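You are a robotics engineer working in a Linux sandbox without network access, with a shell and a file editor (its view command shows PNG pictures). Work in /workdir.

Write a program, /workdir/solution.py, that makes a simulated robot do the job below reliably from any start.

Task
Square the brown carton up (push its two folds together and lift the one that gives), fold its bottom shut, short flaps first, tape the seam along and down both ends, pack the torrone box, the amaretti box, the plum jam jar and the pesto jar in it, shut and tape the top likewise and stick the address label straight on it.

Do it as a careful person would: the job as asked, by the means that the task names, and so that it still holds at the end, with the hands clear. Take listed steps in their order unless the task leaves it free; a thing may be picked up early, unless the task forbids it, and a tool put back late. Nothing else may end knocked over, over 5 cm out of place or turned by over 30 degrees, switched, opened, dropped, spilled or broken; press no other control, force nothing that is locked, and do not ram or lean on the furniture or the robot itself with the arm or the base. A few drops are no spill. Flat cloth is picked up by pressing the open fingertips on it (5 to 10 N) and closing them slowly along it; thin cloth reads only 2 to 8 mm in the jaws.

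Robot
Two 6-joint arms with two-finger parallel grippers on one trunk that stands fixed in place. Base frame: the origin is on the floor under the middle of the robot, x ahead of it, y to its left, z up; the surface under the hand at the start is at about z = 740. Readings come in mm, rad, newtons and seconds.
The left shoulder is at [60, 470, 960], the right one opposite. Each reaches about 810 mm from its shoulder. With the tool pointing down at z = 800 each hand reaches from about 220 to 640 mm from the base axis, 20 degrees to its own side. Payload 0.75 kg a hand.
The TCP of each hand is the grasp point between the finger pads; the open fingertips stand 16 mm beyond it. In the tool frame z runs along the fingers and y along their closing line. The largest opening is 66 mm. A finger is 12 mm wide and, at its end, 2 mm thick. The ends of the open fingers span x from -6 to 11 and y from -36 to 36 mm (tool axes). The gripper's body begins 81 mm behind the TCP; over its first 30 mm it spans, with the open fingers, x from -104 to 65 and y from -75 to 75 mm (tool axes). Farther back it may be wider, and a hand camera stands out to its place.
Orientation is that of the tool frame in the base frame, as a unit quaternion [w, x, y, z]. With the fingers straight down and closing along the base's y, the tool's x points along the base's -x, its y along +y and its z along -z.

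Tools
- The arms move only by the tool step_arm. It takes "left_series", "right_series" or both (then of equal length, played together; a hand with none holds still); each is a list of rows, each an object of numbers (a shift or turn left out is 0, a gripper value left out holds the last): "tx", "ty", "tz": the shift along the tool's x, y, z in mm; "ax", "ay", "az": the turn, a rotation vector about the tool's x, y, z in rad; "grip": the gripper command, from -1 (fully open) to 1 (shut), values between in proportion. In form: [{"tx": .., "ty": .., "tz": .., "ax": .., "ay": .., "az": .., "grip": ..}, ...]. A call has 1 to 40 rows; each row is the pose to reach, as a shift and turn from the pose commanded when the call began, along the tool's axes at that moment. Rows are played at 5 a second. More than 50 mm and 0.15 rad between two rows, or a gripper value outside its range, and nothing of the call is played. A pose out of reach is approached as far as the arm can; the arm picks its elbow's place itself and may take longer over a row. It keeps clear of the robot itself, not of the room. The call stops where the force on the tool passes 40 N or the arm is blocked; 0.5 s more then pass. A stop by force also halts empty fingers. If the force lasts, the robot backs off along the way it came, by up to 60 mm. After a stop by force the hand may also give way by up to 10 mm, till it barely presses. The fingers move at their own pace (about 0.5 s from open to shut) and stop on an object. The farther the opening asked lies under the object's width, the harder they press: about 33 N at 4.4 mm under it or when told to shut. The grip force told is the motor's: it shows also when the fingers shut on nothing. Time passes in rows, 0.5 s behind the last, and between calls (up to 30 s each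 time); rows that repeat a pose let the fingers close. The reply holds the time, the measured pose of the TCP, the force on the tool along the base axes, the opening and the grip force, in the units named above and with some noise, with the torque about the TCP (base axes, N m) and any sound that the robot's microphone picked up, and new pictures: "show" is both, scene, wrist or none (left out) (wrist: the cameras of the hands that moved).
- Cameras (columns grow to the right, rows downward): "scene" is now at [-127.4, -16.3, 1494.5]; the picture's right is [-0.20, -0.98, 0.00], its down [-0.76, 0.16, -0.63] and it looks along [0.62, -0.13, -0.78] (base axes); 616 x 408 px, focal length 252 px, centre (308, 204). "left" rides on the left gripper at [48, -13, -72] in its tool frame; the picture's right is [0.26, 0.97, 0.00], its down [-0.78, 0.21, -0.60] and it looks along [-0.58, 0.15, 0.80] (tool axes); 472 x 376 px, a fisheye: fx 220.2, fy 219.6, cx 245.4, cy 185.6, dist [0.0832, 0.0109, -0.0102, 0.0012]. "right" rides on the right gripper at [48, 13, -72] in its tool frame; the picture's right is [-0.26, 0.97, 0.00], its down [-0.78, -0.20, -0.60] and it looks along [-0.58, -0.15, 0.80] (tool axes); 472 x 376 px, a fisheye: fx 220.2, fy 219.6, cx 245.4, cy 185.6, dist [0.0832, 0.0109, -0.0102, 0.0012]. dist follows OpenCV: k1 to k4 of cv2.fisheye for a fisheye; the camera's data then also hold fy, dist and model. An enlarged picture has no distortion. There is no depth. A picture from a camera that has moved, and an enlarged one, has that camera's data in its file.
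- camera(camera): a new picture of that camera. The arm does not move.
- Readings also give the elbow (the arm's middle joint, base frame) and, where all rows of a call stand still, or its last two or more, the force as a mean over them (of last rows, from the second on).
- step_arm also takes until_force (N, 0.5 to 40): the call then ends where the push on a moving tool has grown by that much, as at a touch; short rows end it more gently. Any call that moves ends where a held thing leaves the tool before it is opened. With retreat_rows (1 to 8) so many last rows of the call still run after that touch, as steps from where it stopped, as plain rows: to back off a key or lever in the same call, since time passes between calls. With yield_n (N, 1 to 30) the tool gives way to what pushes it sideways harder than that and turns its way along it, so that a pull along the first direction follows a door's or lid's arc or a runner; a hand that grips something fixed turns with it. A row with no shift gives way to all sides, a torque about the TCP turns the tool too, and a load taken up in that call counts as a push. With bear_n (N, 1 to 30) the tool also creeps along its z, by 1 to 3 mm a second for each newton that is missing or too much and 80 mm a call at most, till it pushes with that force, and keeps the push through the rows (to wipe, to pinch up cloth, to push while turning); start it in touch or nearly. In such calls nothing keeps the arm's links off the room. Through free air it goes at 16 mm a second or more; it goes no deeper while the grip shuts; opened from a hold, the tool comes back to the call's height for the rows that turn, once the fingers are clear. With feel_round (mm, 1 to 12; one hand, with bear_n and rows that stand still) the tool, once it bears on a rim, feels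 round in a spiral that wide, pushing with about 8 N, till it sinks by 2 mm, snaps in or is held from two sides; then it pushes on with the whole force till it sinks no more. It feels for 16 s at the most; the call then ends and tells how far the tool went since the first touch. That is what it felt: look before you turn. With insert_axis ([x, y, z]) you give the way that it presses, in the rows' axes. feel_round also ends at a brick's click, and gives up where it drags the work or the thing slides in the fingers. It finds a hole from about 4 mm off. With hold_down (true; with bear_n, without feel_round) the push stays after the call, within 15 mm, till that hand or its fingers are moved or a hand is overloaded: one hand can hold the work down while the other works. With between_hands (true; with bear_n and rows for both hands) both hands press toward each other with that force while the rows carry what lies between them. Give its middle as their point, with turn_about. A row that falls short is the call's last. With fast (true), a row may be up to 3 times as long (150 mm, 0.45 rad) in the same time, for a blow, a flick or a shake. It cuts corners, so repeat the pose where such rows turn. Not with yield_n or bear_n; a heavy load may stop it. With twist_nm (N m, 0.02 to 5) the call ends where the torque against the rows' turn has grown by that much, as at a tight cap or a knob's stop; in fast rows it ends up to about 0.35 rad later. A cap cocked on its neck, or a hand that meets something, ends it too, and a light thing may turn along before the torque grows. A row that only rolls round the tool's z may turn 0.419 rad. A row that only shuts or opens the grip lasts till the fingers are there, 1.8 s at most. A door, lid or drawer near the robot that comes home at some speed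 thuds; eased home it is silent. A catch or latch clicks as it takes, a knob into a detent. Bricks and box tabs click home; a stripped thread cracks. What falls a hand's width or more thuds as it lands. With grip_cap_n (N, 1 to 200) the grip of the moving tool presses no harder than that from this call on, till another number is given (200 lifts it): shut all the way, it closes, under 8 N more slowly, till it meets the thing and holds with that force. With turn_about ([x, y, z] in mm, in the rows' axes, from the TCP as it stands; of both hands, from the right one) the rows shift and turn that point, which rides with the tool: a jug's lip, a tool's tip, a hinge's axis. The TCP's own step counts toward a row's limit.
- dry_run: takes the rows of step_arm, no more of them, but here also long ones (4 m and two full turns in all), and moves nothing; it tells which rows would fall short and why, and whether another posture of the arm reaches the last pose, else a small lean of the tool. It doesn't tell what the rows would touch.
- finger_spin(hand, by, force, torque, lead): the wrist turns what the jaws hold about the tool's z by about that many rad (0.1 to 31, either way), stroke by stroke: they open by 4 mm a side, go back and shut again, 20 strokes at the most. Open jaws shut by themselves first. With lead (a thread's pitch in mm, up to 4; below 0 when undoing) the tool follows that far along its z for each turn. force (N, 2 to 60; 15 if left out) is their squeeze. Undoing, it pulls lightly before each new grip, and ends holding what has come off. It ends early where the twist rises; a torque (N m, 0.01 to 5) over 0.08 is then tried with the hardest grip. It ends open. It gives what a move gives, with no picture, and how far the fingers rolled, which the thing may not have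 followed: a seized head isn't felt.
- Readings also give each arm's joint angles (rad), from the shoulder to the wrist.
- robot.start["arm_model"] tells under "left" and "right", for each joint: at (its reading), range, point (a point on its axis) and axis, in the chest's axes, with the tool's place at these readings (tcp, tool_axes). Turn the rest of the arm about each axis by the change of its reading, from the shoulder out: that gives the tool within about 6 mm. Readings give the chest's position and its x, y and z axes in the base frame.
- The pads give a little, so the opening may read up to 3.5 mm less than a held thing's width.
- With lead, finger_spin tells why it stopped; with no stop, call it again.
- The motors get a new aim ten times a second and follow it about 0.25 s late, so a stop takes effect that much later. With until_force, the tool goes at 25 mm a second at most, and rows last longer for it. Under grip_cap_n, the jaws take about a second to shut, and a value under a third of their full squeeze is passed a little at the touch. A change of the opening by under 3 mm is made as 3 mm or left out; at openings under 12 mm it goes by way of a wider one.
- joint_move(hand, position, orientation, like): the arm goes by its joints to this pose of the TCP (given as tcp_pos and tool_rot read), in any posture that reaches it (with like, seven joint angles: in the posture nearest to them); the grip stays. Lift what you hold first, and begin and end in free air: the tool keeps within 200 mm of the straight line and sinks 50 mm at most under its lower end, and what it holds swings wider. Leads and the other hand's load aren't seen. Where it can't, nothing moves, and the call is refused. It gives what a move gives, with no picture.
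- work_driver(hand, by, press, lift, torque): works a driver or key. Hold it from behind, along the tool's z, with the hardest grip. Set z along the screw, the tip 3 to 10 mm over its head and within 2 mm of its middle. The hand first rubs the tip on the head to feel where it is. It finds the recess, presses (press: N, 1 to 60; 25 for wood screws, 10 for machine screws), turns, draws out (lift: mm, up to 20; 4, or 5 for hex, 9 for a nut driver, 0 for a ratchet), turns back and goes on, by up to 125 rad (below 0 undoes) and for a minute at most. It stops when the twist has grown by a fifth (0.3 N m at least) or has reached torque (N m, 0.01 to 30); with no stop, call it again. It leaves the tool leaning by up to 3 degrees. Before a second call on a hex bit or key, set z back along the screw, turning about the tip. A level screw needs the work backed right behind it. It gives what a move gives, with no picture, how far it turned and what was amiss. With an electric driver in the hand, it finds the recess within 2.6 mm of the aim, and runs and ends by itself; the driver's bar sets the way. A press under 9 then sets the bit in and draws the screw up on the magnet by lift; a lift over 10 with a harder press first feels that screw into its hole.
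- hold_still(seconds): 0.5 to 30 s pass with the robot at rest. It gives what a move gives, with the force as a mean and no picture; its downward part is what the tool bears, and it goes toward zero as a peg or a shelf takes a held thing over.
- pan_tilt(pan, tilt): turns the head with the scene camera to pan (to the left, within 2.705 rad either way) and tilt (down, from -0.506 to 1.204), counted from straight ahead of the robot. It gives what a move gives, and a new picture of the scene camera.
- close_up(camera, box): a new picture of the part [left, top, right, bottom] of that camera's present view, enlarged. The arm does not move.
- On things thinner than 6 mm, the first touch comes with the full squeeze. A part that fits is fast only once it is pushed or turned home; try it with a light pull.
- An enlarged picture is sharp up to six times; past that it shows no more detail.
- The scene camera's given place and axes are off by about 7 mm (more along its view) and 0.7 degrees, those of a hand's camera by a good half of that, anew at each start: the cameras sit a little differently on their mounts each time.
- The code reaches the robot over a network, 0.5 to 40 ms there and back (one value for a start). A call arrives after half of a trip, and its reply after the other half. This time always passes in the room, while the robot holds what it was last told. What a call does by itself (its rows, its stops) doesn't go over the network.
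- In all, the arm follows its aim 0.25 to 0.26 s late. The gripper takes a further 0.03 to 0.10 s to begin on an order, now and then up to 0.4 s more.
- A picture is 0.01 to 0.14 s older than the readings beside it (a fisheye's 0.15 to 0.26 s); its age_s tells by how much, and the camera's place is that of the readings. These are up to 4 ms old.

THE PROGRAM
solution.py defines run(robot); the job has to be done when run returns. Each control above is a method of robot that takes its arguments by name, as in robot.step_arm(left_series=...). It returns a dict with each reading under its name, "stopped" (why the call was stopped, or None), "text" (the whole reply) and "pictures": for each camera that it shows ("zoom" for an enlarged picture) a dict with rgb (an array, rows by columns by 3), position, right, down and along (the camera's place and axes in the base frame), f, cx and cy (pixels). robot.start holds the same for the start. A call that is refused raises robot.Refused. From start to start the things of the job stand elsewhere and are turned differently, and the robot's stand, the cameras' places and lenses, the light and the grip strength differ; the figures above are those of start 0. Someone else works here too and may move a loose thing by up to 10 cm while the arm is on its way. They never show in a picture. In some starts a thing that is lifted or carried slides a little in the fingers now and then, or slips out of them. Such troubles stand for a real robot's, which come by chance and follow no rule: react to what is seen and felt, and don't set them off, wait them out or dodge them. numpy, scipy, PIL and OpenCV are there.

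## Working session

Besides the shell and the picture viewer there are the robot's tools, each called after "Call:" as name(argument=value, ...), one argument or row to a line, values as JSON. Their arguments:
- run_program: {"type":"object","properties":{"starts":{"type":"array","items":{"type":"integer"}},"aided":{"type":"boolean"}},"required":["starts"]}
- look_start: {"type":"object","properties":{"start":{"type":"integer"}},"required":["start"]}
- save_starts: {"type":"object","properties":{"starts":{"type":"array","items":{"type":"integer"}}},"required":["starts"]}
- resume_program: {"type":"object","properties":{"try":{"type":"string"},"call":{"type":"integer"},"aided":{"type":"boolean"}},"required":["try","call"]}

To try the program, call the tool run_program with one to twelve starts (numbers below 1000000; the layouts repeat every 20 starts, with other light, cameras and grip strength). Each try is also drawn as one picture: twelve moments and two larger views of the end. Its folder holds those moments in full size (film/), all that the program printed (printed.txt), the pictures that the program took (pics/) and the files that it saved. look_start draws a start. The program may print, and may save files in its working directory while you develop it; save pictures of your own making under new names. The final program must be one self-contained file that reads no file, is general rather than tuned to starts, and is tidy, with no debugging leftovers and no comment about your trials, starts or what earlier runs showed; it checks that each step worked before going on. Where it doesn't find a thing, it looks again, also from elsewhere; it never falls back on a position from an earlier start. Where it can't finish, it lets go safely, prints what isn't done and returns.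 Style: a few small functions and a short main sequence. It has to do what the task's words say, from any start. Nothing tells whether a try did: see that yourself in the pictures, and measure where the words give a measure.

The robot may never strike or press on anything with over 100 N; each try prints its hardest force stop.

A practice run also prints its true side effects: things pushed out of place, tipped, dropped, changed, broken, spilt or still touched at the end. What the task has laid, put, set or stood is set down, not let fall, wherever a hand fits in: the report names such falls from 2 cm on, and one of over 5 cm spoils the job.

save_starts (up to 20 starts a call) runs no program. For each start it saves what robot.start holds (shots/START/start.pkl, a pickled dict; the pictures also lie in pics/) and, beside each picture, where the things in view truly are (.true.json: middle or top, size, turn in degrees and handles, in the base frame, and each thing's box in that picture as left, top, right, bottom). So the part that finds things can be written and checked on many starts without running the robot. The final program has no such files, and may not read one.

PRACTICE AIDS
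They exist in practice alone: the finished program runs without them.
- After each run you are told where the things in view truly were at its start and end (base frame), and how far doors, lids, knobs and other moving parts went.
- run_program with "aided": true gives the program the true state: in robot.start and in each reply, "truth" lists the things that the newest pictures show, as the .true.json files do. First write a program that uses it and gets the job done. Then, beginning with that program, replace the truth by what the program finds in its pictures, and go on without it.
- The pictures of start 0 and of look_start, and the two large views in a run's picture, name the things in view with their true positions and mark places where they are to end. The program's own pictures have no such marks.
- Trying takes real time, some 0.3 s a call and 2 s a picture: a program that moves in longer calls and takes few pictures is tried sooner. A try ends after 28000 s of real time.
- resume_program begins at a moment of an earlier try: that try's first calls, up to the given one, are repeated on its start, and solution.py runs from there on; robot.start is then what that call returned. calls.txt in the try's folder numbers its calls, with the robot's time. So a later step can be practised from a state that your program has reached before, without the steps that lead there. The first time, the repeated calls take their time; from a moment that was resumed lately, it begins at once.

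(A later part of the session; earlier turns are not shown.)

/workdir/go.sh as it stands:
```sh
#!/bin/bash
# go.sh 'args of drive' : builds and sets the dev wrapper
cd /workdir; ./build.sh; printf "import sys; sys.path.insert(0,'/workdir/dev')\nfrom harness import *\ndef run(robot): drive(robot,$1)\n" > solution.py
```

```bash
cd /workdir; ./go.sh "0,23,verbose=0,retry=True"; cat solution.py; cat dev/harness.py; cat brief.sh says.sh; df -h /workdir | tail -1; du -sh runs
```

```text
import sys; sys.path.insert(0,'/workdir/dev')
from harness import *
def run(robot): drive(robot,0,23,verbose=0,retry=True)
"""dev wrapper round sol.py: logs calls, pictures and checkpoints; can begin at a checkpoint"""
import sys,os,pickle,shutil,traceback,time,glob,numpy as np,cv2
sys.path.insert(0,'/workdir/dev')
import sol
np.set_printoptions(precision=1,suppress=True,linewidth=220)
def say(*a):
    with open('say.txt','a') as f: print(*a,file=f)
class Log:
    def __init__(s,robot,n=0):
        s.r=robot; s.start=robot.start; s.Refused=robot.Refused; s.f=open('log.pkl','wb'); s.n=n; s.T={}; s.fresh=[]; s.t=0; s.put('start',{},robot.start)
    def put(s,name,kw,r):
        d={k:v for k,v in r.items() if k!='pictures'}; s.t=r.get('time',s.t)
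        if 'left_wrist_force' in r: s.last=d
        if r.get('pictures'):
            s.fresh=[]
            for t in r.get('truth',[]): k=t['name'].replace('brown carton','C'); s.T[k]=t; s.fresh.append(k)
        if r.get('stopped'): say('  !! stopped',s.n,r['stopped'][:70])
        for k in r:
            if 'sound' in k or 'reach' in k: say('  !',s.n,k,str(r[k])[:150])
        pickle.dump((s.n,name,kw,d),s.f); s.f.flush()
    def __getattr__(s,name):
        def call(**kw):
            try: r=getattr(s.r,name)(**kw)
            except s.Refused as e: say('  !! refused',s.n,name,str(e)[:200]); raise
            s.n+=1; s.put(name,kw,r); return r
        return call
def readlog(run):
    out=[];f=open(run+'/log.pkl','rb')
    while True:
        try: out.append(pickle.load(f))
        except EOFError: return out
class Pack(pickle.Pickler):
    def persistent_id(s,o): return 'robot' if isinstance(o,Log) else None
    def reducer_override(s,o):
        if isinstance(o,sol.Style): return type(None),()
        if isinstance(o,sol.Picture): return repic,(o.data,o.pose,o.balance)
        return NotImplemented
def repic(data,pose,balance): p=sol.Picture(data,np.eye(4),balance); p.pose=pose; return p
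class Unpack(pickle.Unpickler):
    def find_class(s,m,n):
        if m=='sol' and not hasattr(sol,n): return sol.Thing
        return super().find_class(m,n)
    def persistent_load(s,k): return s.robot
def load(f,robot=None):
    u=Unpack(open(f,'rb')); u.robot=robot; d=u.load(); rig=d['rig']
    class R: start=pickle.load(open('/workdir/shots/0/start.pkl','rb'))
    new=sol.Rig(R)
    for k,v in new.__dict__.items():
        if k not in rig.__dict__: setattr(rig,k,v)
        for a,b in zip(*(([v],[getattr(rig,k)]) if not isinstance(v,(list,tuple)) else (v,getattr(rig,k)))):
            if isinstance(a,(sol.Thing,sol.Arm)):
                for kk,vv in a.__dict__.items(): b.__dict__.setdefault(kk,vv)
    for g,n in zip(rig.goods,new.goods):
        g.__class__,g.colour,g.name,g.size=type(n),n.colour,n.name,n.size; [g.__dict__.pop(k,0) for k in ('style','spread','turns','region','enough')]
        if isinstance(g,sol.Jar) and g.x is not None and len(g.x)==3: g.x=np.r_[g.x,0]
    if np.shape(getattr(rig,'gun_home',0))==(4,4): rig.gun_home=np.r_[rig.gun_home[:2,3],sol.yaw_of(rig.gun_home)]
    if rig.gun.x is not None and len(rig.gun.x)==3: rig.gun.x=np.r_[rig.gun.x,0]
    if rig.gun.x is not None and rig.gun.x[3]>10: rig.gun.x[3]={180:1,90:2,270:3}[round(rig.gun.x[3])]
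    if not hasattr(rig,'busy') and hasattr(rig,'opening_place'): rig.busy=sol.work_points(rig)
    if np.shape(getattr(rig,'gun_home',0))==(3,): rig.gun_home=np.r_[rig.gun_home,0]
    return d
def dump(f,**d): Pack(open(f,'wb')).dump(d)
def wrap(owner,name,after=None,before=None):
    f=getattr(owner,name)
    def g(*a,**k):
        if before: before(*a,**k)
        r=f(*a,**k)
        if after: after(r,*a,**k)
        return r
    g.__name__=name; setattr(owner,name,g)
def mark(rig,tag):
    """a checkpoint that resume_program can begin from"""
    rig.wait(0.5); dump(f'ck_{tag}.pkl',rig=rig,n=rig.robot.n,t=rig.robot.t); say(f'== {tag} call {rig.robot.n} t {rig.robot.t:.0f} real {time.time()-T0:.0f}')
CON=[]; LAST=[0]; T0=time.time(); TAPING=(-204,34)
def begin(robot,ck=None):
    shutil.copy('/workdir/dev/sol.py','sol_used.py'); os.makedirs('shots',exist_ok=True); L=Log(robot)
    if ck:
        q=sol.vec(*robot.start['right_joint angles'],*robot.start['left_joint angles']).reshape(2,7)[:,sol.JOINTS]
        c=[load(f,L) for r in ck[0].split() for f in glob.glob(f"/workdir/runs/{r}*/ck_{ck[1]}.pkl")]
        d=min(c,key=lambda d:sol.norm(q-[d['rig'].right.q,d['rig'].left.q])+abs(d.get('t',robot.start['time'])-robot.start['time'])*1e-3); rig=d['rig']; L.n=d['n']
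        if hasattr(rig,'taping_place'): rig.taping_place=sol.spot(rig.taping_place[0,3],*TAPING)
    else: rig=sol.Rig(L)
    def keep(p,rig,camera,data,fix):
        p.data['n']=L.n; d=dict(data); d['rgb']=cv2.imencode('.png',data['rgb'])[1]; hv=rig.head_view; rig.head_view=None
        dump(f'shots/{L.n:04d}.pkl',rig=rig,camera=camera,data=d,pose=p.pose,balance=p.balance,T={k:L.T[k] for k in L.fresh}); rig.head_view=hv
    if 'FAKE' not in os.environ: wrap(sol.Rig,'picture',keep)
    return rig
def shot(f):
    d=load(f); d['data']['rgb']=cv2.imdecode(d['data']['rgb'],1); d['pic']=repic(d['data'],d['pose'],d['balance']); return d
def overlay(pic,parts,col=(255,0,0),im=None,k=1,hidden=()):
    if im is None: im=cv2.resize(pic.data['rgb'],None,fx=k,fy=k,interpolation=cv2.INTER_CUBIC)
    for u in pic.pixels(sol.outline(parts,pic.eye,4,hidden).points): cv2.circle(im,tuple(np.clip((u*k-.5)*16,-1e5,1e5).astype(int)),10,col,-1,cv2.LINE_AA,4)
    return im
def true_of(th,T):
    """the true x of a thing as far as the truth list gives it"""
    from sol import vec,rz,apply,norm,wrapped
    if isinstance(th,sol.Carton):
        if 'C' not in T: return None
        c,yaw=vec(*T['C']['centre']),T['C']['yaw']+90
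        if th.stance in('flat','lying'): return np.r_[c[:2],yaw]
        yaw=wrapped(yaw-th.x[2],180)+th.x[2]; return min((np.r_[c[:2]+s*apply(rz(yaw),(81.7,0,0))[:2],yaw] for s in(1,-1)),key=lambda x:norm(x-th.x[:3]))
    if isinstance(th,sol.Gun):
        t=T.get('red tape gun'); return t and gun_state(t)[:3]
    if isinstance(th,sol.Label):
        t=T.get('address label'); return t and np.r_[t['centre'][:2],wrapped(t['yaw']+90-th.x[2],180)+th.x[2]]
    t=T.get(th.name)
    if isinstance(th,sol.Box) and t: return np.r_[t['centre'][:2],th.x[2] if isinstance(th,sol.Jar) else wrapped(t['yaw']-th.x[2],180)+th.x[2]]
def gun_state(t):
    """the gun's true x, and how far the truth's points are from that resting pose"""
    g=sol.Gun(); P=sol.vec(t['centre'],t['handles'][0]); O=[]
    for r in range(len(g.restings)):
        Q=sol.apply(g.frame(sol.vec(0,0,t['yaw'],r)),[(-142,51,0),(-235.4,34,0)]); s=(P-Q)[0,:2]; O.append(np.r_[s,t['yaw'],r,np.abs(Q+np.r_[s,0]-P).max()])
    return min(O,key=lambda o:o[4])
def joints_of(T):
    ab=lambda n:''.join({'back':'k','bottom':'B'}.get(w,w[0]) for w in n.split()[1:-1])
    return ' '.join(f"{ab(n)}{t['now']:.0f}" for n,t in sorted(T.items()) if 'now' in t and abs(t['now'])>2.5)
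def I(x): return '['+' '.join(f'{v:.0f}' for v in x)+']'
def watch(verbose=2):
    share=[0]; wrap(sol,'fit',lambda r,*a,**k:share.__setitem__(0,r[1]))
    def after(ok,rig,th,x,pic):
        L=rig.robot; T={k:L.T[k] for k in L.fresh}; t=true_of(th,T) if ok else None; e=None if t is None else th.x[:3]-t
        if e is not None: e[2]=sol.wrapped(e[2])
        if th is rig.gun and 'red tape gun' in T and (th.fallen or not ok or sol.Gun.spread is None or gun_state(T['red tape gun'])[3:].max()>6): return say(f"   {L.n} {'hand' if pic.data.get('model')=='fisheye' else 'head'} gun {'' if ok else 'MISS '}{share[0]:.2f}",I(th.x if ok else x),'true',I(gun_state(T['red tape gun'])))
        if th is rig.carton and th.stance=='flat' and e is not None: rig.gauge=e
        if not ok or verbose>1 or isinstance(th,sol.Carton) and th.stance!='flat' and verbose or e is not None and hasattr(rig,'gun_home') and np.abs(e-(0 if th is rig.carton else getattr(rig,'gauge',0))).max()>(7 if verbose else 99):
            say(f"   {L.n} {'hand' if pic.data.get('model')=='fisheye' else 'head'} {th.name[:7]} {'' if ok else 'MISS '}{share[0]:.2f}",I(th.x if ok else x),'' if e is None else 'err'+I(e),joints_of(T) if isinstance(th,sol.Carton) else '')
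    wrap(sol.Rig,'measure',after)
    wrap(sol,'tape_contrast',lambda r,*a:CON.append(r))
    f0=sol.check_tape
    def ct(rig):
        try: f0(rig)
        finally: say('   tape',rig.robot.n,I(100*np.max(CON,0)) if CON else ''); CON.clear()
    sol.check_tape=ct; wrap(sol,'check_label',lambda r,rig:say('   label',*LAST[0])); wrap(sol,'fit',lambda r,*a,**k:LAST.__setitem__(0,r))
    wrap(sol,'back_off',before=lambda rig:say('   RETRY',rig.robot.n,repr(sys.exc_info()[1])[8:100],' '.join(f'{f.name}:{f.lineno}' for f in traceback.extract_tb(sys.exc_info()[2])[1:-1])))
def drive(robot,first=0,last=99,ck=None,retry=False,verbose=2,setup=None,tag=None,at_shot=None):
    """runs the steps first..last of the job, from the checkpoint after step first-1 of run ck"""
    ck=ck and (ck,str(first-1 if tag is None else tag)); rig=begin_shot(robot,ck[0],*at_shot,ck) if at_shot else begin(robot,ck); watch(verbose); setup and setup(rig)
    for k,(name,step,*a) in list(enumerate(sol.job(rig)))[first:last+1]:
        try: sol.insist(rig,step,*a) if retry else step(rig,*a)
        except Exception as e:
            say(f'FAIL {k} {repr(e)[:90]} call {rig.robot.n} @'+' '.join(f'{f.name}:{f.lineno}' for f in traceback.extract_tb(e.__traceback__)[1:])); rig.overview(); break
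        if k in(8,15,17,20,22): peek(rig,f'after {k}',joints=True)
        mark(rig,str(k))
    return rig
def peek(rig,tag='',zoom=None,joints=False):
    """a picture, and what the truth says of the carton and where the hands are"""
    c=rig.carton; L=rig.robot
    rig.zoom(sol.corners(c.solid(c.x)) if zoom is None else sol.vec(zoom),60 if zoom is None else 70); T={k:L.T[k] for k in L.fresh}; d=L.last
    say(' *',L.n,tag,'C',I(T['C']['centre']+[T['C']['yaw']+90]) if 'C' in T else '',joints_of(T) if joints else '',*[f"{a.name[0]}{I(a.pose[:3,3])}F{I(d[a.name+'_wrist_force'])}" for a in rig.arms])
def gun_truth(g,pose):
    """the gun's true frame from the truth's two points; the turn about their line is taken from the pose"""
    from sol import vec,unit,axes,at,inv
    def fr(a,b): a=unit(a); b=unit(b-a*(a@b)); return axes(a,b,np.cross(a,b))
    c,h=vec(*g['centre']),vec(*g['handles'][0]); F=fr(c-h,pose[:3,1])@inv(fr(vec(93.4,17,0),vec(0,1,0))); F[:3,3]=c; return F@at(142,-51,0)
def begin_shot(robot,run,n_shot,n,ck):
    """begins with the rig as it was at a picture of a run; ck=(run,step) gives the head's view"""
    rig=begin(robot,ck); new=load(glob.glob(f'/workdir/runs/{run}*/shots/{n_shot:04d}.pkl')[0],rig.robot)['rig']; new.head_view=rig.head_view; new.robot=rig.robot; new.robot.n=n; return new
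def gunlook(rig,lid,tag='',wide=90):
    """where the roller is, truly and as read, in the lid's frame"""
    from sol import vec,inv,corners,apply,at,HANDLE,difference
    L=rig.robot; arm=rig.right; F=arm.pose@rig.gun.in_hand; rig.zoom(np.r_[apply(F,[(0,0,0),(-200,50,0)]),apply(lid,[(0,-118,-40),(0,118,-40)])],wide*.5); T={k:L.T[k] for k in L.fresh}
    G=at(*np.r_[getattr(rig,'gauge',vec(-4,-1))[:2],0]); d=lambda F:(lambda M:I([*M[:3,3],np.degrees(np.arcsin(-M[1,0])),np.degrees(np.arcsin(M[0,0]))]))(inv(lid)@F)
    t=T.get('red tape gun'); c=T.get('C'); ct=true_of(rig.carton,T) if c else None
    say(f' g{L.n} {tag} read',d(F),'true',d(G@gun_truth(t,F)) if t else '-','C',I(np.r_[apply(inv(lid)@G,[*ct[:2],0])[:2],ct[2]-sol.yaw_of(lid),c['centre'][2]]) if c else '-','F',I(inv(lid)[:3,:3]@L.last['right_wrist_force']),f'w{arm.width:.1f}',' '.join(w for w in joints_of(T).split() if w[0] in 'kf' and len(w)>3),[n for n in T if 'tape' in n and 'gun' not in n] or '')
def resync(rig):
    """after begin_shot: takes the arms as they are at the resumed call"""
    for a in rig.arms: a.read(rig.robot.start); a.command=a.q+a.lead(a.q,0); a.note_free()
    rig.rest()
#!/bin/bash
# brief.sh [run] : only troubles and the last step reached
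cd /workdir/runs; N=${1:-$(ls | sort | tail -1 | cut -c1-3)}; for d in ${N}_*; do echo "# $d $(grep '^==' $d/say.txt | tail -1)"; grep -v '^==' $d/say.txt | grep "${2:-RETRY\|FAIL\|!!}" | cut -c1-${3:-170}; done
#!/bin/bash
# says.sh [run number] : logs of the newest (or given) run
cd /workdir/runs; N=${1:-$(ls | sort | tail -1 | cut -c1-3)}; for d in ${N}_*; do echo "# $d"; cut -c1-${2:-230} $d/say.txt; done
/dev/vda        252G  9.5G   72G  12% /
8.0G	runs
```

```bash
cd /workdir; cat src/p9.py
```

```text
# ------------------------------------------------------------------------------------------------ tape and label

UPRIGHT_GUN = axes((0, 0, -1), (0, -1, 0), (-1, 0, 0))
DROOP, HANG = 44, 68


def lid_of(carton):
    """The middle of the shut carton's upper face."""
    return carton.middle(carton.x) @ at(z=LONG_WALL + CARD / 2)


def gun_in_hand(droop):
    return inv(rx(180)) @ ry(droop) @ inv(HANDLE)


def rolled(lid, y, z, lean):
    """The gun with its roller at this point over the seam, and its handle leaning ahead."""
    return lid @ at(0, y, z) @ rx(-lean) @ UPRIGHT_GUN


def tape_stroke(lid):
    """The gun's poses, leg by leg. The roller hops over the carton's edges, on which it would catch."""
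    end = LENGTH / 2 + CARD
    legs = {'come': [(-end - 70, 30, -55), (-end - 35, -46, -62)],
            'up': [(-end + 3, -48, -62), (-end + 3, -28, -70), (-end + 3, -4, -70)],
            'onto': [(-end - 16, -2, -68), (-end - 12, 22, -45), (-end + 11, 26, -3)],
            'half': [(-end + 11, 3, -3), (-15, 3, 0)],
            'along': [(-15, 3, 0), (end - 13, 3, 5)],
            'over': [(end - 6, 24, 25), (end + 18, 20, 50), (end + 22, -6, 66)],
            'down': [(end - 3, -6, 66), (end - 3, -52, 66)],
            'cut': [(end + 2, -52, 40)],
            'leave': [(end + 45, -45, 40), (end + 45, 50, 30)],
            'back': [(end - 30, 60, 10), (-end - 70, 60, -20)]}
    return {name: [rolled(lid, *point) for point in leg] for name, leg in legs.items()}


def holding_flaps(lid, z):
    return lid @ at(0, 80, z) @ rx(-38) @ rz(-90) @ DOWN


def holding_side(lid, z):
    return lid @ at(60, 65, z) @ ry(38) @ rx(-34) @ DOWN


def gun_rise(gun, first, last):
    """The way of the hand while the gun tips over its nose: upright till the gun droops enough, then tipping too."""
    nose, grip = at(10, 0, -29), inv(gun.in_hand)
    point, droop = at(*grip[:3, 3]), np.degrees(np.arcsin(gun.in_hand[2, 0]))
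    return [gun.frame(gun.x) @ at(-4 * max(0, angle - droop)) @ nose @ ry(angle) @ inv(nose)
            @ point @ ry(max(0, droop - angle)) @ inv(point) @ grip for angle in span(first, last, 8)]


def gun_swing(gun, yaw):
    """The way of the hand that turns the hanging gun round, from its yaw on the table to that at the carton."""
    grip = inv(gun.in_hand)
    return [at(z=25) @ gun_rise(gun, HANG, HANG)[0]] + [
        at(445, -560, TABLE + 225) @ rz(gun.x[2] + share * (yaw + 180 - gun.x[2])) @ ry(HANG + 12 * share)
        @ at(*-grip[:3, 3]) @ grip for share in span(0.2, 1, 0.2)]


def load_gun(rig, in_hand):
    rig.gun.in_hand, rig.right.mass = in_hand, rig.gun.mass
    rig.right.load = surface_points(Gun.red_parts(in_hand) + Gun.dull_parts(in_hand), 55)


def gun_pickup(rig, x):
    """The way of the hand that takes the gun up from this place and turns it round."""
    gun = Gun()
    gun.x, gun.in_hand = x, gun_in_hand(DROOP)
    rise = gun_rise(gun, 0, HANG)
    return [HOVER @ rise[0], *rise, *gun_swing(gun, yaw_of(rig.taping_place))]


def take_gun(rig, onward):
    """Tips the gun up in a loose grip, then grips hard and lifts it hanging, so that its weight cannot turn it."""
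    arm, gun = rig.right, rig.gun
    rig.find(gun)
    gun.in_hand = gun_in_hand(DROOP)
    take(rig, arm, gun, gun_pickup(rig, gun.x) + onward()[arm])
    rig.grip([arm], 0, 9)
    rig.play({arm: gun_rise(gun, 8, DROOP)}, speed=60, touch=True)
    rig.grip([arm], 0)
    rig.play({arm: gun_rise(gun, DROOP, HANG)}, speed=60, turn=20, touch=True)
    load_gun(rig, gun.in_hand)
    rig.play({arm: gun_swing(gun, rig.carton.x[2]) + onward()[arm][:1]}, speed=110, turn=30)


def measure_gun(rig):
    """Finds how the gun sits in the hand."""
    arm, gun = rig.right, rig.gun

    def nudged(in_hand, x):
        return in_hand @ HANDLE @ at(*x[:3]) @ turned(*x[3:]) @ inv(HANDLE)

    def fitted(in_hand):
        for _ in range(2):
            hidden_by = arm.parts()[:-3] + Gun.dull_parts(arm.pose @ in_hand)
            x, share = fit(lambda x: Gun.red_parts(arm.pose @ nudged(in_hand, x)), np.zeros(6), vec(4, 1, 4, 1, 5, 2),
                           pictures, gun.style, hidden_by, (10, 6, 3, 2))
            in_hand = nudged(in_hand, x)
        return share, in_hand

    check(arm.holds, 'the tape gun slipped out')
    pictures = [rig.hand_view(arm), rig.zoom(corners(Gun.red_parts(arm.pose @ gun.in_hand)), 40)]
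    share, in_hand = max(map(fitted, [gun.in_hand, *map(gun_in_hand, span(26, 62, 9))]), key=lambda option: option[0])
    check(share > 0.45, 'the tape gun is not as it should be in the hand')
    load_gun(rig, in_hand)


def clear_gun(rig):
    """Takes the gun from anywhere at the carton up and back to its right end."""
    arm, in_hand, lid = rig.right, rig.gun.in_hand, lid_of(rig.carton)
    drawn = arm.pose @ in_hand @ at(-35)
    y = apply(inv(lid) @ drawn, (0, 0, 0))[1]
    way = [drawn, rolled(lid, np.clip(y, -190, 165), 50, np.clip(y / 5, -30, 30)), *tape_stroke(lid)['back'][-1:]]
    rig.play({arm: [pose @ inv(in_hand) for pose in way]}, speed=90)


def lay_gun_down(rig):
    arm, gun = rig.right, rig.gun
    swing = gun_swing(gun, rig.carton.x[2])
    nearest = np.argmin([norm(difference(arm.pose, pose)[1]) for pose in swing])
    rig.play({arm: swing[nearest::-1]}, speed=110, turn=30)
    rig.play({arm: gun_rise(gun, HANG, 0) + [at(z=-2) @ gun_rise(gun, 0, 0)[0]]}, speed=50, turn=20, touch=True)
    release(rig, arm, gun.opening)
    rig.play({arm: [HOVER @ arm.aim]}, speed=110)
    rig.rest(arm)


def tape_contrast(rig, picture, lid):
    """How much the middle differs in colour from the sides, down both ends and along the lid; 0 where it is hidden."""
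    ends = [lid @ rz(turn) @ at(y=LENGTH / 2 + CARD) @ rx(-90) for turn in (0, 180)]
    stations = [end @ at(y=depth) for end in ends for depth in (16, 38)] + [lid @ at(y=y) for y in span(-100, 100, 25)]
    patch = grid((-15, -11, -7, 7, 11, 15, -50, -43, -36, 36, 43, 50), span(-6, 6, 3), [1])
    points = np.concatenate([apply(station, patch) for station in stations])
    colours = np.log(picture.colours(points[None])[0] + 6)
    colours[first_hit(picture.eye, points, rig.left.parts() + rig.right.parts()) < 1] = np.nan
    middle, sides = colours.reshape(len(stations), 2, -1, 3).mean(2).swapaxes(0, 1)
    facing = [apply(inv(station), picture.eye)[2] > 20 for station in stations]
    return np.nan_to_num(np.abs(middle - sides).max(1)) * facing


def check_tape(rig):
    """Looks from the head and from the right hand whether the seam is shut, and taped along and down both ends."""
    carton, arm = rig.carton, rig.right
    rig.find(carton)
    lid, picture = lid_of(carton), rig.zoom(corners(carton.solid(carton.x)), 30)
    brightness = picture.colours(apply(lid, grid(span(-70, 70, 2), span(-80, 80, 10), [0]))[None]).sum(-1)
    check(np.mean(brightness < 0.4 * np.median(brightness)) < 0.025, 'the flaps have sprung open')
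    contrast = tape_contrast(rig, picture, lid)
    rig.travel({arm: [lid @ at(-30, -205, 60) @ rz(-20) @ rx(54) @ SIDEWAYS]})
    contrast = np.maximum(contrast, tape_contrast(rig, rig.hand_view(arm), lid))
    rig.rest(arm)
    check(np.sum(contrast < 0.035) < carton.strips, 'a stretch of the tape is missing')


def tape_seam(rig):
    """Runs the gun up the right end, along the seam and down the left end, while the left hand holds the carton."""
    carton, left, right = rig.carton, rig.left, rig.right

    def stroke(*legs):
        poses = tape_stroke(lid_of(carton))
        return {right: [pose @ inv(rig.gun.in_hand) for leg in legs or poses for pose in poses[leg]]}

    def roll(inward, lag, *legs):
        """Presses on till the roller lags so far behind its aim, wherever the card turns out to be, and rolls."""
        way, inward = stroke(*legs)[right], lid[:3, :3] @ inward
        rig.play({right: way[:1]}, speed=30, turn=20, touch=True)
        missing = lag - inward @ ((right.aim - right.pose) @ rig.gun.in_hand)[:3, 3]
        deeper = at(*inward * np.clip(missing, 0, 10))
        rig.play({right: [deeper @ way[0]]}, speed=30, touch=True)
        rig.play({right: [deeper @ pose for pose in way[1:]]}, speed=30, turn=20, touch=True)

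    insist(rig, park_gun)
    carton.loose = [NEAR, FAR]
    shift_carton(rig, rig.taping_place)
    take_gun(rig, stroke)
    measure_gun(rig)
    rig.grip([left], 66)
    rig.travel({left: [holding_flaps(lid_of(carton), z) for z in (95, -16)]})
    check(rig.find(carton) < 15, 'the carton was moved')
    rig.reach({left: [holding_flaps(lid_of(carton), 70)]})
    rig.play({left: [holding_flaps(lid_of(carton), -16)]}, speed=50, touch=True)
    carton.x[4:] = 90
    rig.find(carton)
    check(min(carton.x[4:]) > 82, 'the flaps are not shut')
    lid = lid_of(carton)
    rig.reach(stroke('come'))
    roll((0, 1, 0), 17, 'up')
    rig.reach(stroke('onto'), speed=50, turn=25)
    measure_gun(rig)
    roll((0, 0, -1), 14, 'half')
    rig.play({left: [holding_flaps(lid, 35)]})
    rig.grip([left], 0)
    rig.reach({left: [holding_side(lid, 25)]})
    rig.play({left: [holding_side(lid, -36)]}, speed=50, touch=True)
    roll((0, 0, -1), 14, 'along')
    rig.reach(stroke('over'), speed=50, turn=25)
    measure_gun(rig)
    rig.play({left: [lid @ at(y=12) @ inv(lid) @ left.aim]}, speed=50, touch=True)
    roll((0, -1, 0), 17, 'down', 'cut')
    rig.play(stroke('leave'), speed=90)
    rig.play({left: [holding_side(lid, 25), at(40, 120, 90) @ holding_side(lid, 25)]})
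    rig.rest(left)
    rig.play(stroke('back'), speed=110)
    measure_gun(rig)
    lay_gun_down(rig)
    carton.strips += 1
    check_tape(rig)


def pinching(pose, pitch):
    """A hand that points along the pose's x axis, this much downward, with one finger above the other."""
    return pose @ ry(pitch) @ axes((0, -1, 0), (0, 0, -1), (1, 0, 0))


def take_label(rig):
    arm, label = rig.left, rig.label

    def way(*points):
        return [pinching(label.pose @ at(x - 41, 0, LABEL_HEIGHT + z), 12) for x, z in points]

    rig.find(label)
    before = label.pose
    rig.grip([arm], 24)
    rig.travel({arm: way((-32, 110), (-30, 0), (0, 0), (0, 25), (-30, 160))})
    check(rig.look_near(label, label.x, arm) and near_enough(label.pose, before, 15, 10), 'the label was moved')
    rig.reach({arm: way((-30, 0))})
    rig.reach({arm: way((0, 0))}, speed=50)
    rig.grip([arm], 0)
    arm.held, arm.way = label, way((0, 0), (0, 25), (-30, 160))
    rig.play({arm: arm.way[1:]}, speed=60)


def on_feeder(rig):
    points = surface_points(rig.label.visible(rig.label.x), 6)
    return is_white(rig.zoom(points, 40).colours(points[None])).mean() > 0.3


def stick_label(rig):
    """Lays the label on a long flap from its free end on, and presses it down."""
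    carton, left, right = rig.carton, rig.left, rig.right

    def laying(*points):
        return [pinching(lid_of(carton) @ at(42, y, z) @ rz(-90), pitch) for y, z, pitch in points]

    def pressing(y, z):
        return lid_of(carton) @ at(42, y, z) @ rx(15) @ SIDEWAYS

    shift_carton(rig, rig.taping_place, 30)
    take_label(rig)
    rig.grip([right], 36)
    rig.travel({left: laying((25, 110, 20), (41, 5, 28), (120, 80, 28)),
                right: [pressing(-150, 110), pressing(-45, -6), pressing(45, -6)]})
    check(not on_feeder(rig), 'the label stayed on its feeder')
    rig.find(carton)
    rig.reach({left: laying((25, 75, 20))})
    rig.reach({left: laying((30, 45, 24))}, speed=30)
    rig.reach({left: laying((41, 6, 28))}, speed=30)
    rig.reach({right: [pressing(-40, 20)]})
    rig.play({right: [pressing(-40, -7)]}, speed=40, touch=True)
    release(rig, left, rig.label.opening)
    rig.play({left: laying((41, 9, 28), (85, 12, 28))}, speed=30)
    rig.play({left: laying((160, 80, 28))})
    for y in (-18, 4, 26, 48):
        rig.play({right: [at(z=17) @ right.aim, pressing(y, 10), pressing(y, -7)]}, speed=50, touch=True)
    rig.play({right: [pressing(48, 40), pressing(-100, 120)]})
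    rig.rest()


def check_label(rig):
    def label(x):
        return [block(lid_of(rig.carton) @ at(*x[:2]) @ rz(x[2]), (-38, 38), (-57, 57), (0, 0.2))]

    rig.find(rig.carton)
    x = vec(42, 0, 0)
    x, share = fit(label, x, Thing.spread, [rig.zoom(corners(label(x)), 50)], Style(is_white, is_card), [])
    check(share > 0.3 and abs(x[2]) < 6, 'the label does not lie straight on the carton')


def put_gun_back(rig):
    gun, home = rig.gun, rig.gun_home
    if gaps(surface_points(gun.solid(home)), rig.carton.solid(rig.carton.x)).min() < 40:
        shift_carton(rig, rig.packing_place)
    rig.find(gun)
    if not near_enough(gun.pose, gun.pose_of(home), 20, 10):
        move_to(rig, rig.right, gun, (home + (0, 0, turn, 0) for turn in (0, 8, -8)))
    check(near_enough(gun.pose, gun.pose_of(home), 25, 15), 'the tape gun is not back in its place')
    rig.rest()


# ---------------------------------------------------------------------------------------------------------- the job

def empty_hand(rig, arm):
    if arm.holds and arm.held is rig.gun and arm.mass:
        if gaps(apply(arm.pose, arm.load), rig.carton.solid(rig.carton.x)).min() < 70:
            clear_gun(rig)
        lay_gun_down(rig)
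    elif arm.holds:
        if arm.held is rig.label:
            rig.travel({arm: arm.way[::-1]})
        put_back(rig, arm)
    else:
        if arm.held:
            arm.held.dropped = True
        if arm.held is rig.gun:
            rig.gun.put(arm.pose)
        release(rig, arm, min(66, arm.width + 8))


def back_off(rig):
    """Sets down what the hands still hold, and takes them clear of the work."""
    for arm in rig.arms:
        with suppress(Trouble):
            empty_hand(rig, arm)
            ways = ([at(z=height) @ arm.pose @ at(z=-back) for height in (0, up)]
                    for up, back in ((90, 40), (40, 40), (0, 30), (30, 0)))
            rig.play({arm: next((way for way in ways if arm.follow(way, arm.q) is not None), [arm.pose])}, speed=90)
    for arm in rig.arms:
        with suppress(Trouble):
            if not arm.held:
                rig.rest(arm)


def insist(rig, step, *arguments, tries=5):
    """Does the step; after a trouble backs off and tries again."""
    for left in reversed(range(tries)):
        try:
            check(not any(arm.held for arm in rig.arms), 'a hand cannot set down what it holds')
            return step(rig, *arguments)
        except Trouble:
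            back_off(rig)
            if not left:
                raise


def job(rig):
    """The steps in their order. In the carton the low boxes go to the ends, where the short flaps dip in."""
    torrone, amaretti, plum, pesto = rig.goods
    return [('calibrate the arms and cameras', survey),
            ('find the things', find_things),
            ('make room to work', make_room),
            ('slide the flat carton clear', slide_flat),
            ('square the carton up', square_up),
            ('stand it on its head', stand_on_head),
            ('fold the short bottom flaps', fold_short_flaps),
            ('fold the long bottom flaps', fold_long_flaps),
            ('tape the bottom', tape_seam),
            ('turn the carton upright', turn_upright),
            ('spread the long top flaps', spread_long_flaps),
            ('spread the short top flaps', spread_short_flaps),
            ('pack the torrone box', pack, torrone, at(0, -46, 7)),
            ('push it to the right end', push_to_end, rig.right, torrone),
            ('pack the amaretti box', pack, amaretti, at(0, 46, 7)),
            ('push it to the left end', push_to_end, rig.left, amaretti),
            ('pack the plum jam jar', pack, plum, at(38, -3, 3.5)),
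            ('pack the pesto jar', pack, pesto, at(-38, -3, 3.5)),
            ('fold the short top flaps', fold_short_flaps),
            ('fold the long top flaps', fold_long_flaps),
            ('tape the top', tape_seam),
            ('stick the label on', stick_label),
            ('see that it lies straight', check_label),
            ('put the tape gun back', put_gun_back)]


def run(robot):
    rig = Rig(robot)
    steps = job(rig)
    for done, (_, step, *arguments) in enumerate(steps):
        try:
            insist(rig, step, *arguments)
        except Trouble as trouble:
            print(f'Stopped, as {trouble}. Not done: ' + '; '.join(name for name, *_ in steps[done:]) + '.')
            return
    print('The carton is packed, taped and labelled.')
```

Call:
run_program(
  starts=[200,201,202,203,204,205,206,207,208,209,210,211],
)

```text
start 200: the program ran to its end; ended at 1265 s after 935 calls; force stops 0; side effects: none; picture: runs/096_start200/film.png
truly, at the start (base frame, mm): brown carton middle [357.0, -122.0, 742.0], turned -78.0 degrees; torrone box middle [370.0, 230.0, 755.0], turned 90.0 degrees; brown carton inside top [309.0, -133.0, 823.0], turned -78.0 degrees; amaretti box middle [451.0, 140.0, 758.0], turned 88.0 degrees; plum jam jar middle [285.0, 119.0, 770.0], turned -88.0 degrees; pesto jar middle [268.0, 240.0, 770.0], turned -101.0 degrees; address label middle [580.0, 196.0, 815.0], turned -70.0 degrees; brown carton left wall middle [350.0, -88.0, 748.0], turned to 2.0 degrees (shut 90.0, open 0.0); brown carton left bottom flap middle [259.0, -108.0, 748.0], turned to 0.0 degrees (shut 90.0, open 0.0); brown carton left top flap middle [440.0, -68.0, 748.0], turned to 0.0 degrees (shut 90.0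, open 0.0); brown carton front bottom flap middle [263.0, -143.0, 742.0], turned to 0.0 degrees (shut 90.0, open 0.0); brown carton front top flap middle [451.0, -101.0, 742.0], turned to 0.0 degrees (shut 90.0, open 0.0); brown carton back wall middle [392.0, -278.0, 751.0], turned to 178.0 degrees (shut 90.0, open 0.0); brown carton back bottom flap middle [297.0, -299.0, 751.0], turned to 0.0 degrees (shut 90.0, open 0.0); brown carton back top flap middle [486.0, -258.0, 751.0], turned to 0.0 degrees (shut 90.0, open 0.0); label feeder middle [604.0, 205.0, 777.0], turned -70.0 degrees
truly, at the end (base frame, mm): brown carton middle [408.0, -150.0, 797.0], turned -57.0 degrees; address label middle [380.0, -178.0, 855.0], turned -147.0 degrees; brown carton right top flap middle [382.0, -262.0, 848.0], turned to 92.2 degrees (shut 90.0, open 0.0); brown carton right wall middle [406.0, -295.0, 797.0], turned to 87.7 degrees (shut 90.0, open 0.0); red tape gun middle [505.0, -445.0, 769.0], turned 15.0 degrees; brown carton back top flap middle [309.0, -223.0, 853.0], turned to 90.3 degrees (shut 90.0, open 0.0); brown carton front top flap middle [374.0, -172.0, 853.0], turned to 90.3 degrees (shut 90.0, open 0.0); brown carton back wall middle [275.0, -245.0, 797.0], turned to 92.3 degrees (shut 90.0, open 0.0); brown carton left top flap middle [301.0, -133.0, 849.0], turned to 90.0 degrees (shut 90.0, open 0.0); label feeder middle [604.0, 205.0, 777.0], turned -70.0 degrees
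truly, parts that move: brown carton left wall turns from 90 (shut) to 0 (open) degrees: 2 at the start, 2 to 135 on the way, 87.7 at the end; brown carton left bottom flap turns from 90 (shut) to 0 (open) degrees: 0 at the start, 0 to 167.9 on the way, 89.7 at the end; brown carton left top flap turns from 90 (shut) to 0 (open) degrees: 0 at the start, -107.8 to 143.6 on the way, 90 at the end; brown carton front bottom flap turns from 90 (shut) to 0 (open) degrees: 0 at the start, 0 to 90.6 on the way, 90 at the end; brown carton front top flap turns from 90 (shut) to 0 (open) degrees: 0 at the start, -107.5 to 90.3 on the way, 90.3 at the end; brown carton back wall turns from 90 (shut) to 0 (open) degrees: 178 at the start, 45 to 178 on the way, 92.3 at the end; brown carton back bottom flap turns from 90 (shut) to 0 (open) degrees: 0 at the start, 0 to 90.5 on the way, 90 at the end; brown carton back top flap turns from 90 (shut) to 0 (open) degrees: 0 at the start, -103.5 to 90.4 on the way, 90.3 at the end

start 201: the program ran to its end; ended at 1191 s after 873 calls; force stops 0; side effects: none; picture: runs/096_start201/film.png
truly, at the start (base frame, mm): brown carton middle [468.0, -93.0, 742.0], turned -92.0 degrees; torrone box middle [485.0, 148.0, 755.0], turned 35.0 degrees; brown carton inside top [419.0, -91.0, 823.0], turned -92.0 degrees; amaretti box middle [477.0, 274.0, 758.0], turned -5.0 degrees; plum jam jar middle [339.0, 110.0, 770.0], turned -73.0 degrees; pesto jar middle [298.0, 189.0, 770.0], turned -90.0 degrees; address label middle [620.0, 188.0, 815.0], turned -74.0 degrees; brown carton left bottom flap middle [377.0, -54.0, 748.0], turned to 0.0 degrees (shut 90.0, open 0.0); brown carton front bottom flap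 middle [372.0, -89.0, 742.0], turned to 0.0 degrees (shut 90.0, open 0.0); brown carton left wall middle [470.0, -58.0, 748.0], turned to 2.0 degrees (shut 90.0, open 0.0); brown carton back bottom flap middle [365.0, -249.0, 751.0], turned to 0.0 degrees (shut 90.0, open 0.0); brown carton back wall middle [461.0, -253.0, 751.0], turned to 178.0 degrees (shut 90.0, open 0.0); brown carton left top flap middle [562.0, -62.0, 748.0], turned to 0.0 degrees (shut 90.0, open 0.0); brown carton front top flap middle [565.0, -97.0, 742.0], turned to 0.0 degrees (shut 90.0, open 0.0); brown carton back top flap middle [558.0, -257.0, 751.0], turned to 0.0 degrees (shut 90.0, open 0.0); label feeder middle [645.0, 195.0, 777.0], turned -74.0 degrees
truly, at the end (base frame, mm): brown carton middle [434.0, -159.0, 797.0], turned -58.0 degrees; address label middle [403.0, -185.0, 855.0], turned -148.0 degrees; brown carton right top flap middle [406.0, -271.0, 848.0], turned to 92.3 degrees (shut 90.0, open 0.0); brown carton right wall middle [429.0, -304.0, 797.0], turned to 87.6 degrees (shut 90.0, open 0.0); brown carton back top flap middle [334.0, -230.0, 853.0], turned to 90.2 degrees (shut 90.0, open 0.0); red tape gun middle [558.0, -468.0, 769.0], turned 10.0 degrees; brown carton back wall middle [300.0, -252.0, 797.0], turned to 92.4 degrees (shut 90.0, open 0.0); brown carton front top flap middle [400.0, -181.0, 853.0], turned to 90.3 degrees (shut 90.0, open 0.0); brown carton left top flap middle [328.0, -140.0, 849.0], turned to 90.0 degrees (shut 90.0, open 0.0)
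truly, parts that move: brown carton left bottom flap turns from 90 (shut) to 0 (open) degrees: 0 at the start, 0 to 163.9 on the way, 89.7 at the end; brown carton front bottom flap turns from 90 (shut) to 0 (open) degrees: 0 at the start, -0.5 to 90.5 on the way, 90 at the end; brown carton left wall turns from 90 (shut) to 0 (open) degrees: 2 at the start, 2 to 135 on the way, 87.6 at the end; brown carton back bottom flap turns from 90 (shut) to 0 (open) degrees: 0 at the start, -0.5 to 90.5 on the way, 90 at the end; brown carton back wall turns from 90 (shut) to 0 (open) degrees: 178 at the start, 45 to 178 on the way, 92.4 at the end; brown carton left top flap turns from 90 (shut) to 0 (open) degrees: 0 at the start, -109.1 to 143.7 on the way, 90 at the end; brown carton front top flap turns from 90 (shut) to 0 (open) degrees: 0 at the start, -112.5 to 90.3 on the way, 90.3 at the end; brown carton back top flap turns from 90 (shut) to 0 (open) degrees: 0 at the start, -106.2 to 90.3 on the way, 90.2 at the end

start 202: the program ran to its end; ended at 1258 s after 921 calls; force stops 0; side effects: none; picture: runs/096_start202/film.png
truly, at the start (base frame, mm): brown carton middle [387.0, -164.0, 742.0], turned -61.0 degrees; torrone box middle [315.0, 50.0, 755.0], turned -90.0 degrees; brown carton inside top [343.0, -187.0, 823.0], turned -61.0 degrees; amaretti box middle [397.0, 77.0, 758.0], turned -88.0 degrees; plum jam jar middle [237.0, -6.0, 770.0], turned 7.0 degrees; pesto jar middle [225.0, 67.0, 770.0], turned -88.0 degrees; address label middle [498.0, 108.0, 815.0], turned -82.0 degrees; brown carton back wall middle [464.0, -304.0, 751.0], turned to 178.0 degrees (shut 90.0, open 0.0); brown carton back bottom flap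 middle [379.0, -350.0, 751.0], turned to 0.0 degrees (shut 90.0, open 0.0); brown carton left wall middle [370.0, -133.0, 748.0], turned to 2.0 degrees (shut 90.0, open 0.0); brown carton front bottom flap middle [302.0, -210.0, 742.0], turned to 0.0 degrees (shut 90.0, open 0.0); brown carton back top flap middle [548.0, -258.0, 751.0], turned to 0.0 degrees (shut 90.0, open 0.0); brown carton left bottom flap middle [289.0, -177.0, 748.0], turned to 0.0 degrees (shut 90.0, open 0.0); brown carton front top flap middle [471.0, -117.0, 742.0], turned to 0.0 degrees (shut 90.0, open 0.0); brown carton left top flap middle [451.0, -88.0, 748.0], turned to 0.0 degrees (shut 90.0, open 0.0); label feeder middle [524.0, 112.0, 777.0], turned -82.0 degrees
truly, at the end (base frame, mm): brown carton middle [406.0, -150.0, 797.0], turned -58.0 degrees; address label middle [377.0, -173.0, 855.0], turned -148.0 degrees; brown carton right top flap middle [376.0, -262.0, 848.0], turned to 92.3 degrees (shut 90.0, open 0.0); red tape gun middle [456.0, -548.0, 769.0], turned 30.0 degrees; brown carton right wall middle [399.0, -295.0, 797.0], turned to 87.6 degrees (shut 90.0, open 0.0); brown carton back top flap middle [304.0, -220.0, 853.0], turned to 90.2 degrees (shut 90.0, open 0.0); brown carton front top flap middle [371.0, -172.0, 853.0], turned to 90.3 degrees (shut 90.0, open 0.0); brown carton back wall middle [270.0, -241.0, 797.0], turned to 92.4 degrees (shut 90.0, open 0.0); brown carton left top flap middle [299.0, -130.0, 849.0], turned to 90.0 degrees (shut 90.0, open 0.0)
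truly, parts that move: brown carton back wall turns from 90 (shut) to 0 (open) degrees: 178 at the start, 45 to 178 on the way, 92.4 at the end; brown carton back bottom flap turns from 90 (shut) to 0 (open) degrees: 0 at the start, 0 to 90.6 on the way, 90 at the end; brown carton left wall turns from 90 (shut) to 0 (open) degrees: 2 at the start, 2 to 135 on the way, 87.6 at the end; brown carton front bottom flap turns from 90 (shut) to 0 (open) degrees: 0 at the start, 0 to 90.5 on the way, 90 at the end; brown carton back top flap turns from 90 (shut) to 0 (open) degrees: 0 at the start, -103.5 to 90.4 on the way, 90.2 at the end; brown carton left bottom flap turns from 90 (shut) to 0 (open) degrees: 0 at the start, 0 to 163.6 on the way, 89.7 at the end; brown carton front top flap turns from 90 (shut) to 0 (open) degrees: 0 at the start, -107.1 to 90.3 on the way, 90.3 at the end; brown carton left top flap turns from 90 (shut) to 0 (open) degrees: 0 at the start, -110 to 143.7 on the way, 90 at the end

start 203: the program ran to its end; ended at 1260 s after 938 calls; force stops 0; side effects: none; picture: runs/096_start203/film.png
truly, at the start (base frame, mm): brown carton middle [383.0, -190.0, 742.0], turned -107.0 degrees; torrone box middle [313.0, 34.0, 755.0], turned 51.0 degrees; brown carton inside top [336.0, -176.0, 823.0], turned -107.0 degrees; amaretti box middle [447.0, 56.0, 758.0], turned -80.0 degrees; plum jam jar middle [270.0, 156.0, 770.0], turned 31.0 degrees; pesto jar middle [434.0, 205.0, 770.0], turned 59.0 degrees; address label middle [558.0, 45.0, 815.0], turned -97.0 degrees; brown carton left bottom flap middle [305.0, -129.0, 748.0], turned to 0.0 degrees (shut 90.0, open 0.0); label feeder middle [584.0, 42.0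, 777.0], turned -97.0 degrees; brown carton front bottom flap middle [291.0, -162.0, 742.0], turned to 0.0 degrees (shut 90.0, open 0.0); brown carton left wall middle [393.0, -156.0, 748.0], turned to 2.0 degrees (shut 90.0, open 0.0); brown carton back bottom flap middle [244.0, -315.0, 751.0], turned to 0.0 degrees (shut 90.0, open 0.0); brown carton left top flap middle [482.0, -183.0, 748.0], turned to 0.0 degrees (shut 90.0, open 0.0); brown carton back wall middle [337.0, -343.0, 751.0], turned to 178.0 degrees (shut 90.0, open 0.0); brown carton front top flap middle [475.0, -218.0, 742.0], turned to 0.0 degrees (shut 90.0, open 0.0); brown carton back top flap middle [429.0, -371.0, 751.0], turned to 0.0 degrees (shut 90.0, open 0.0)
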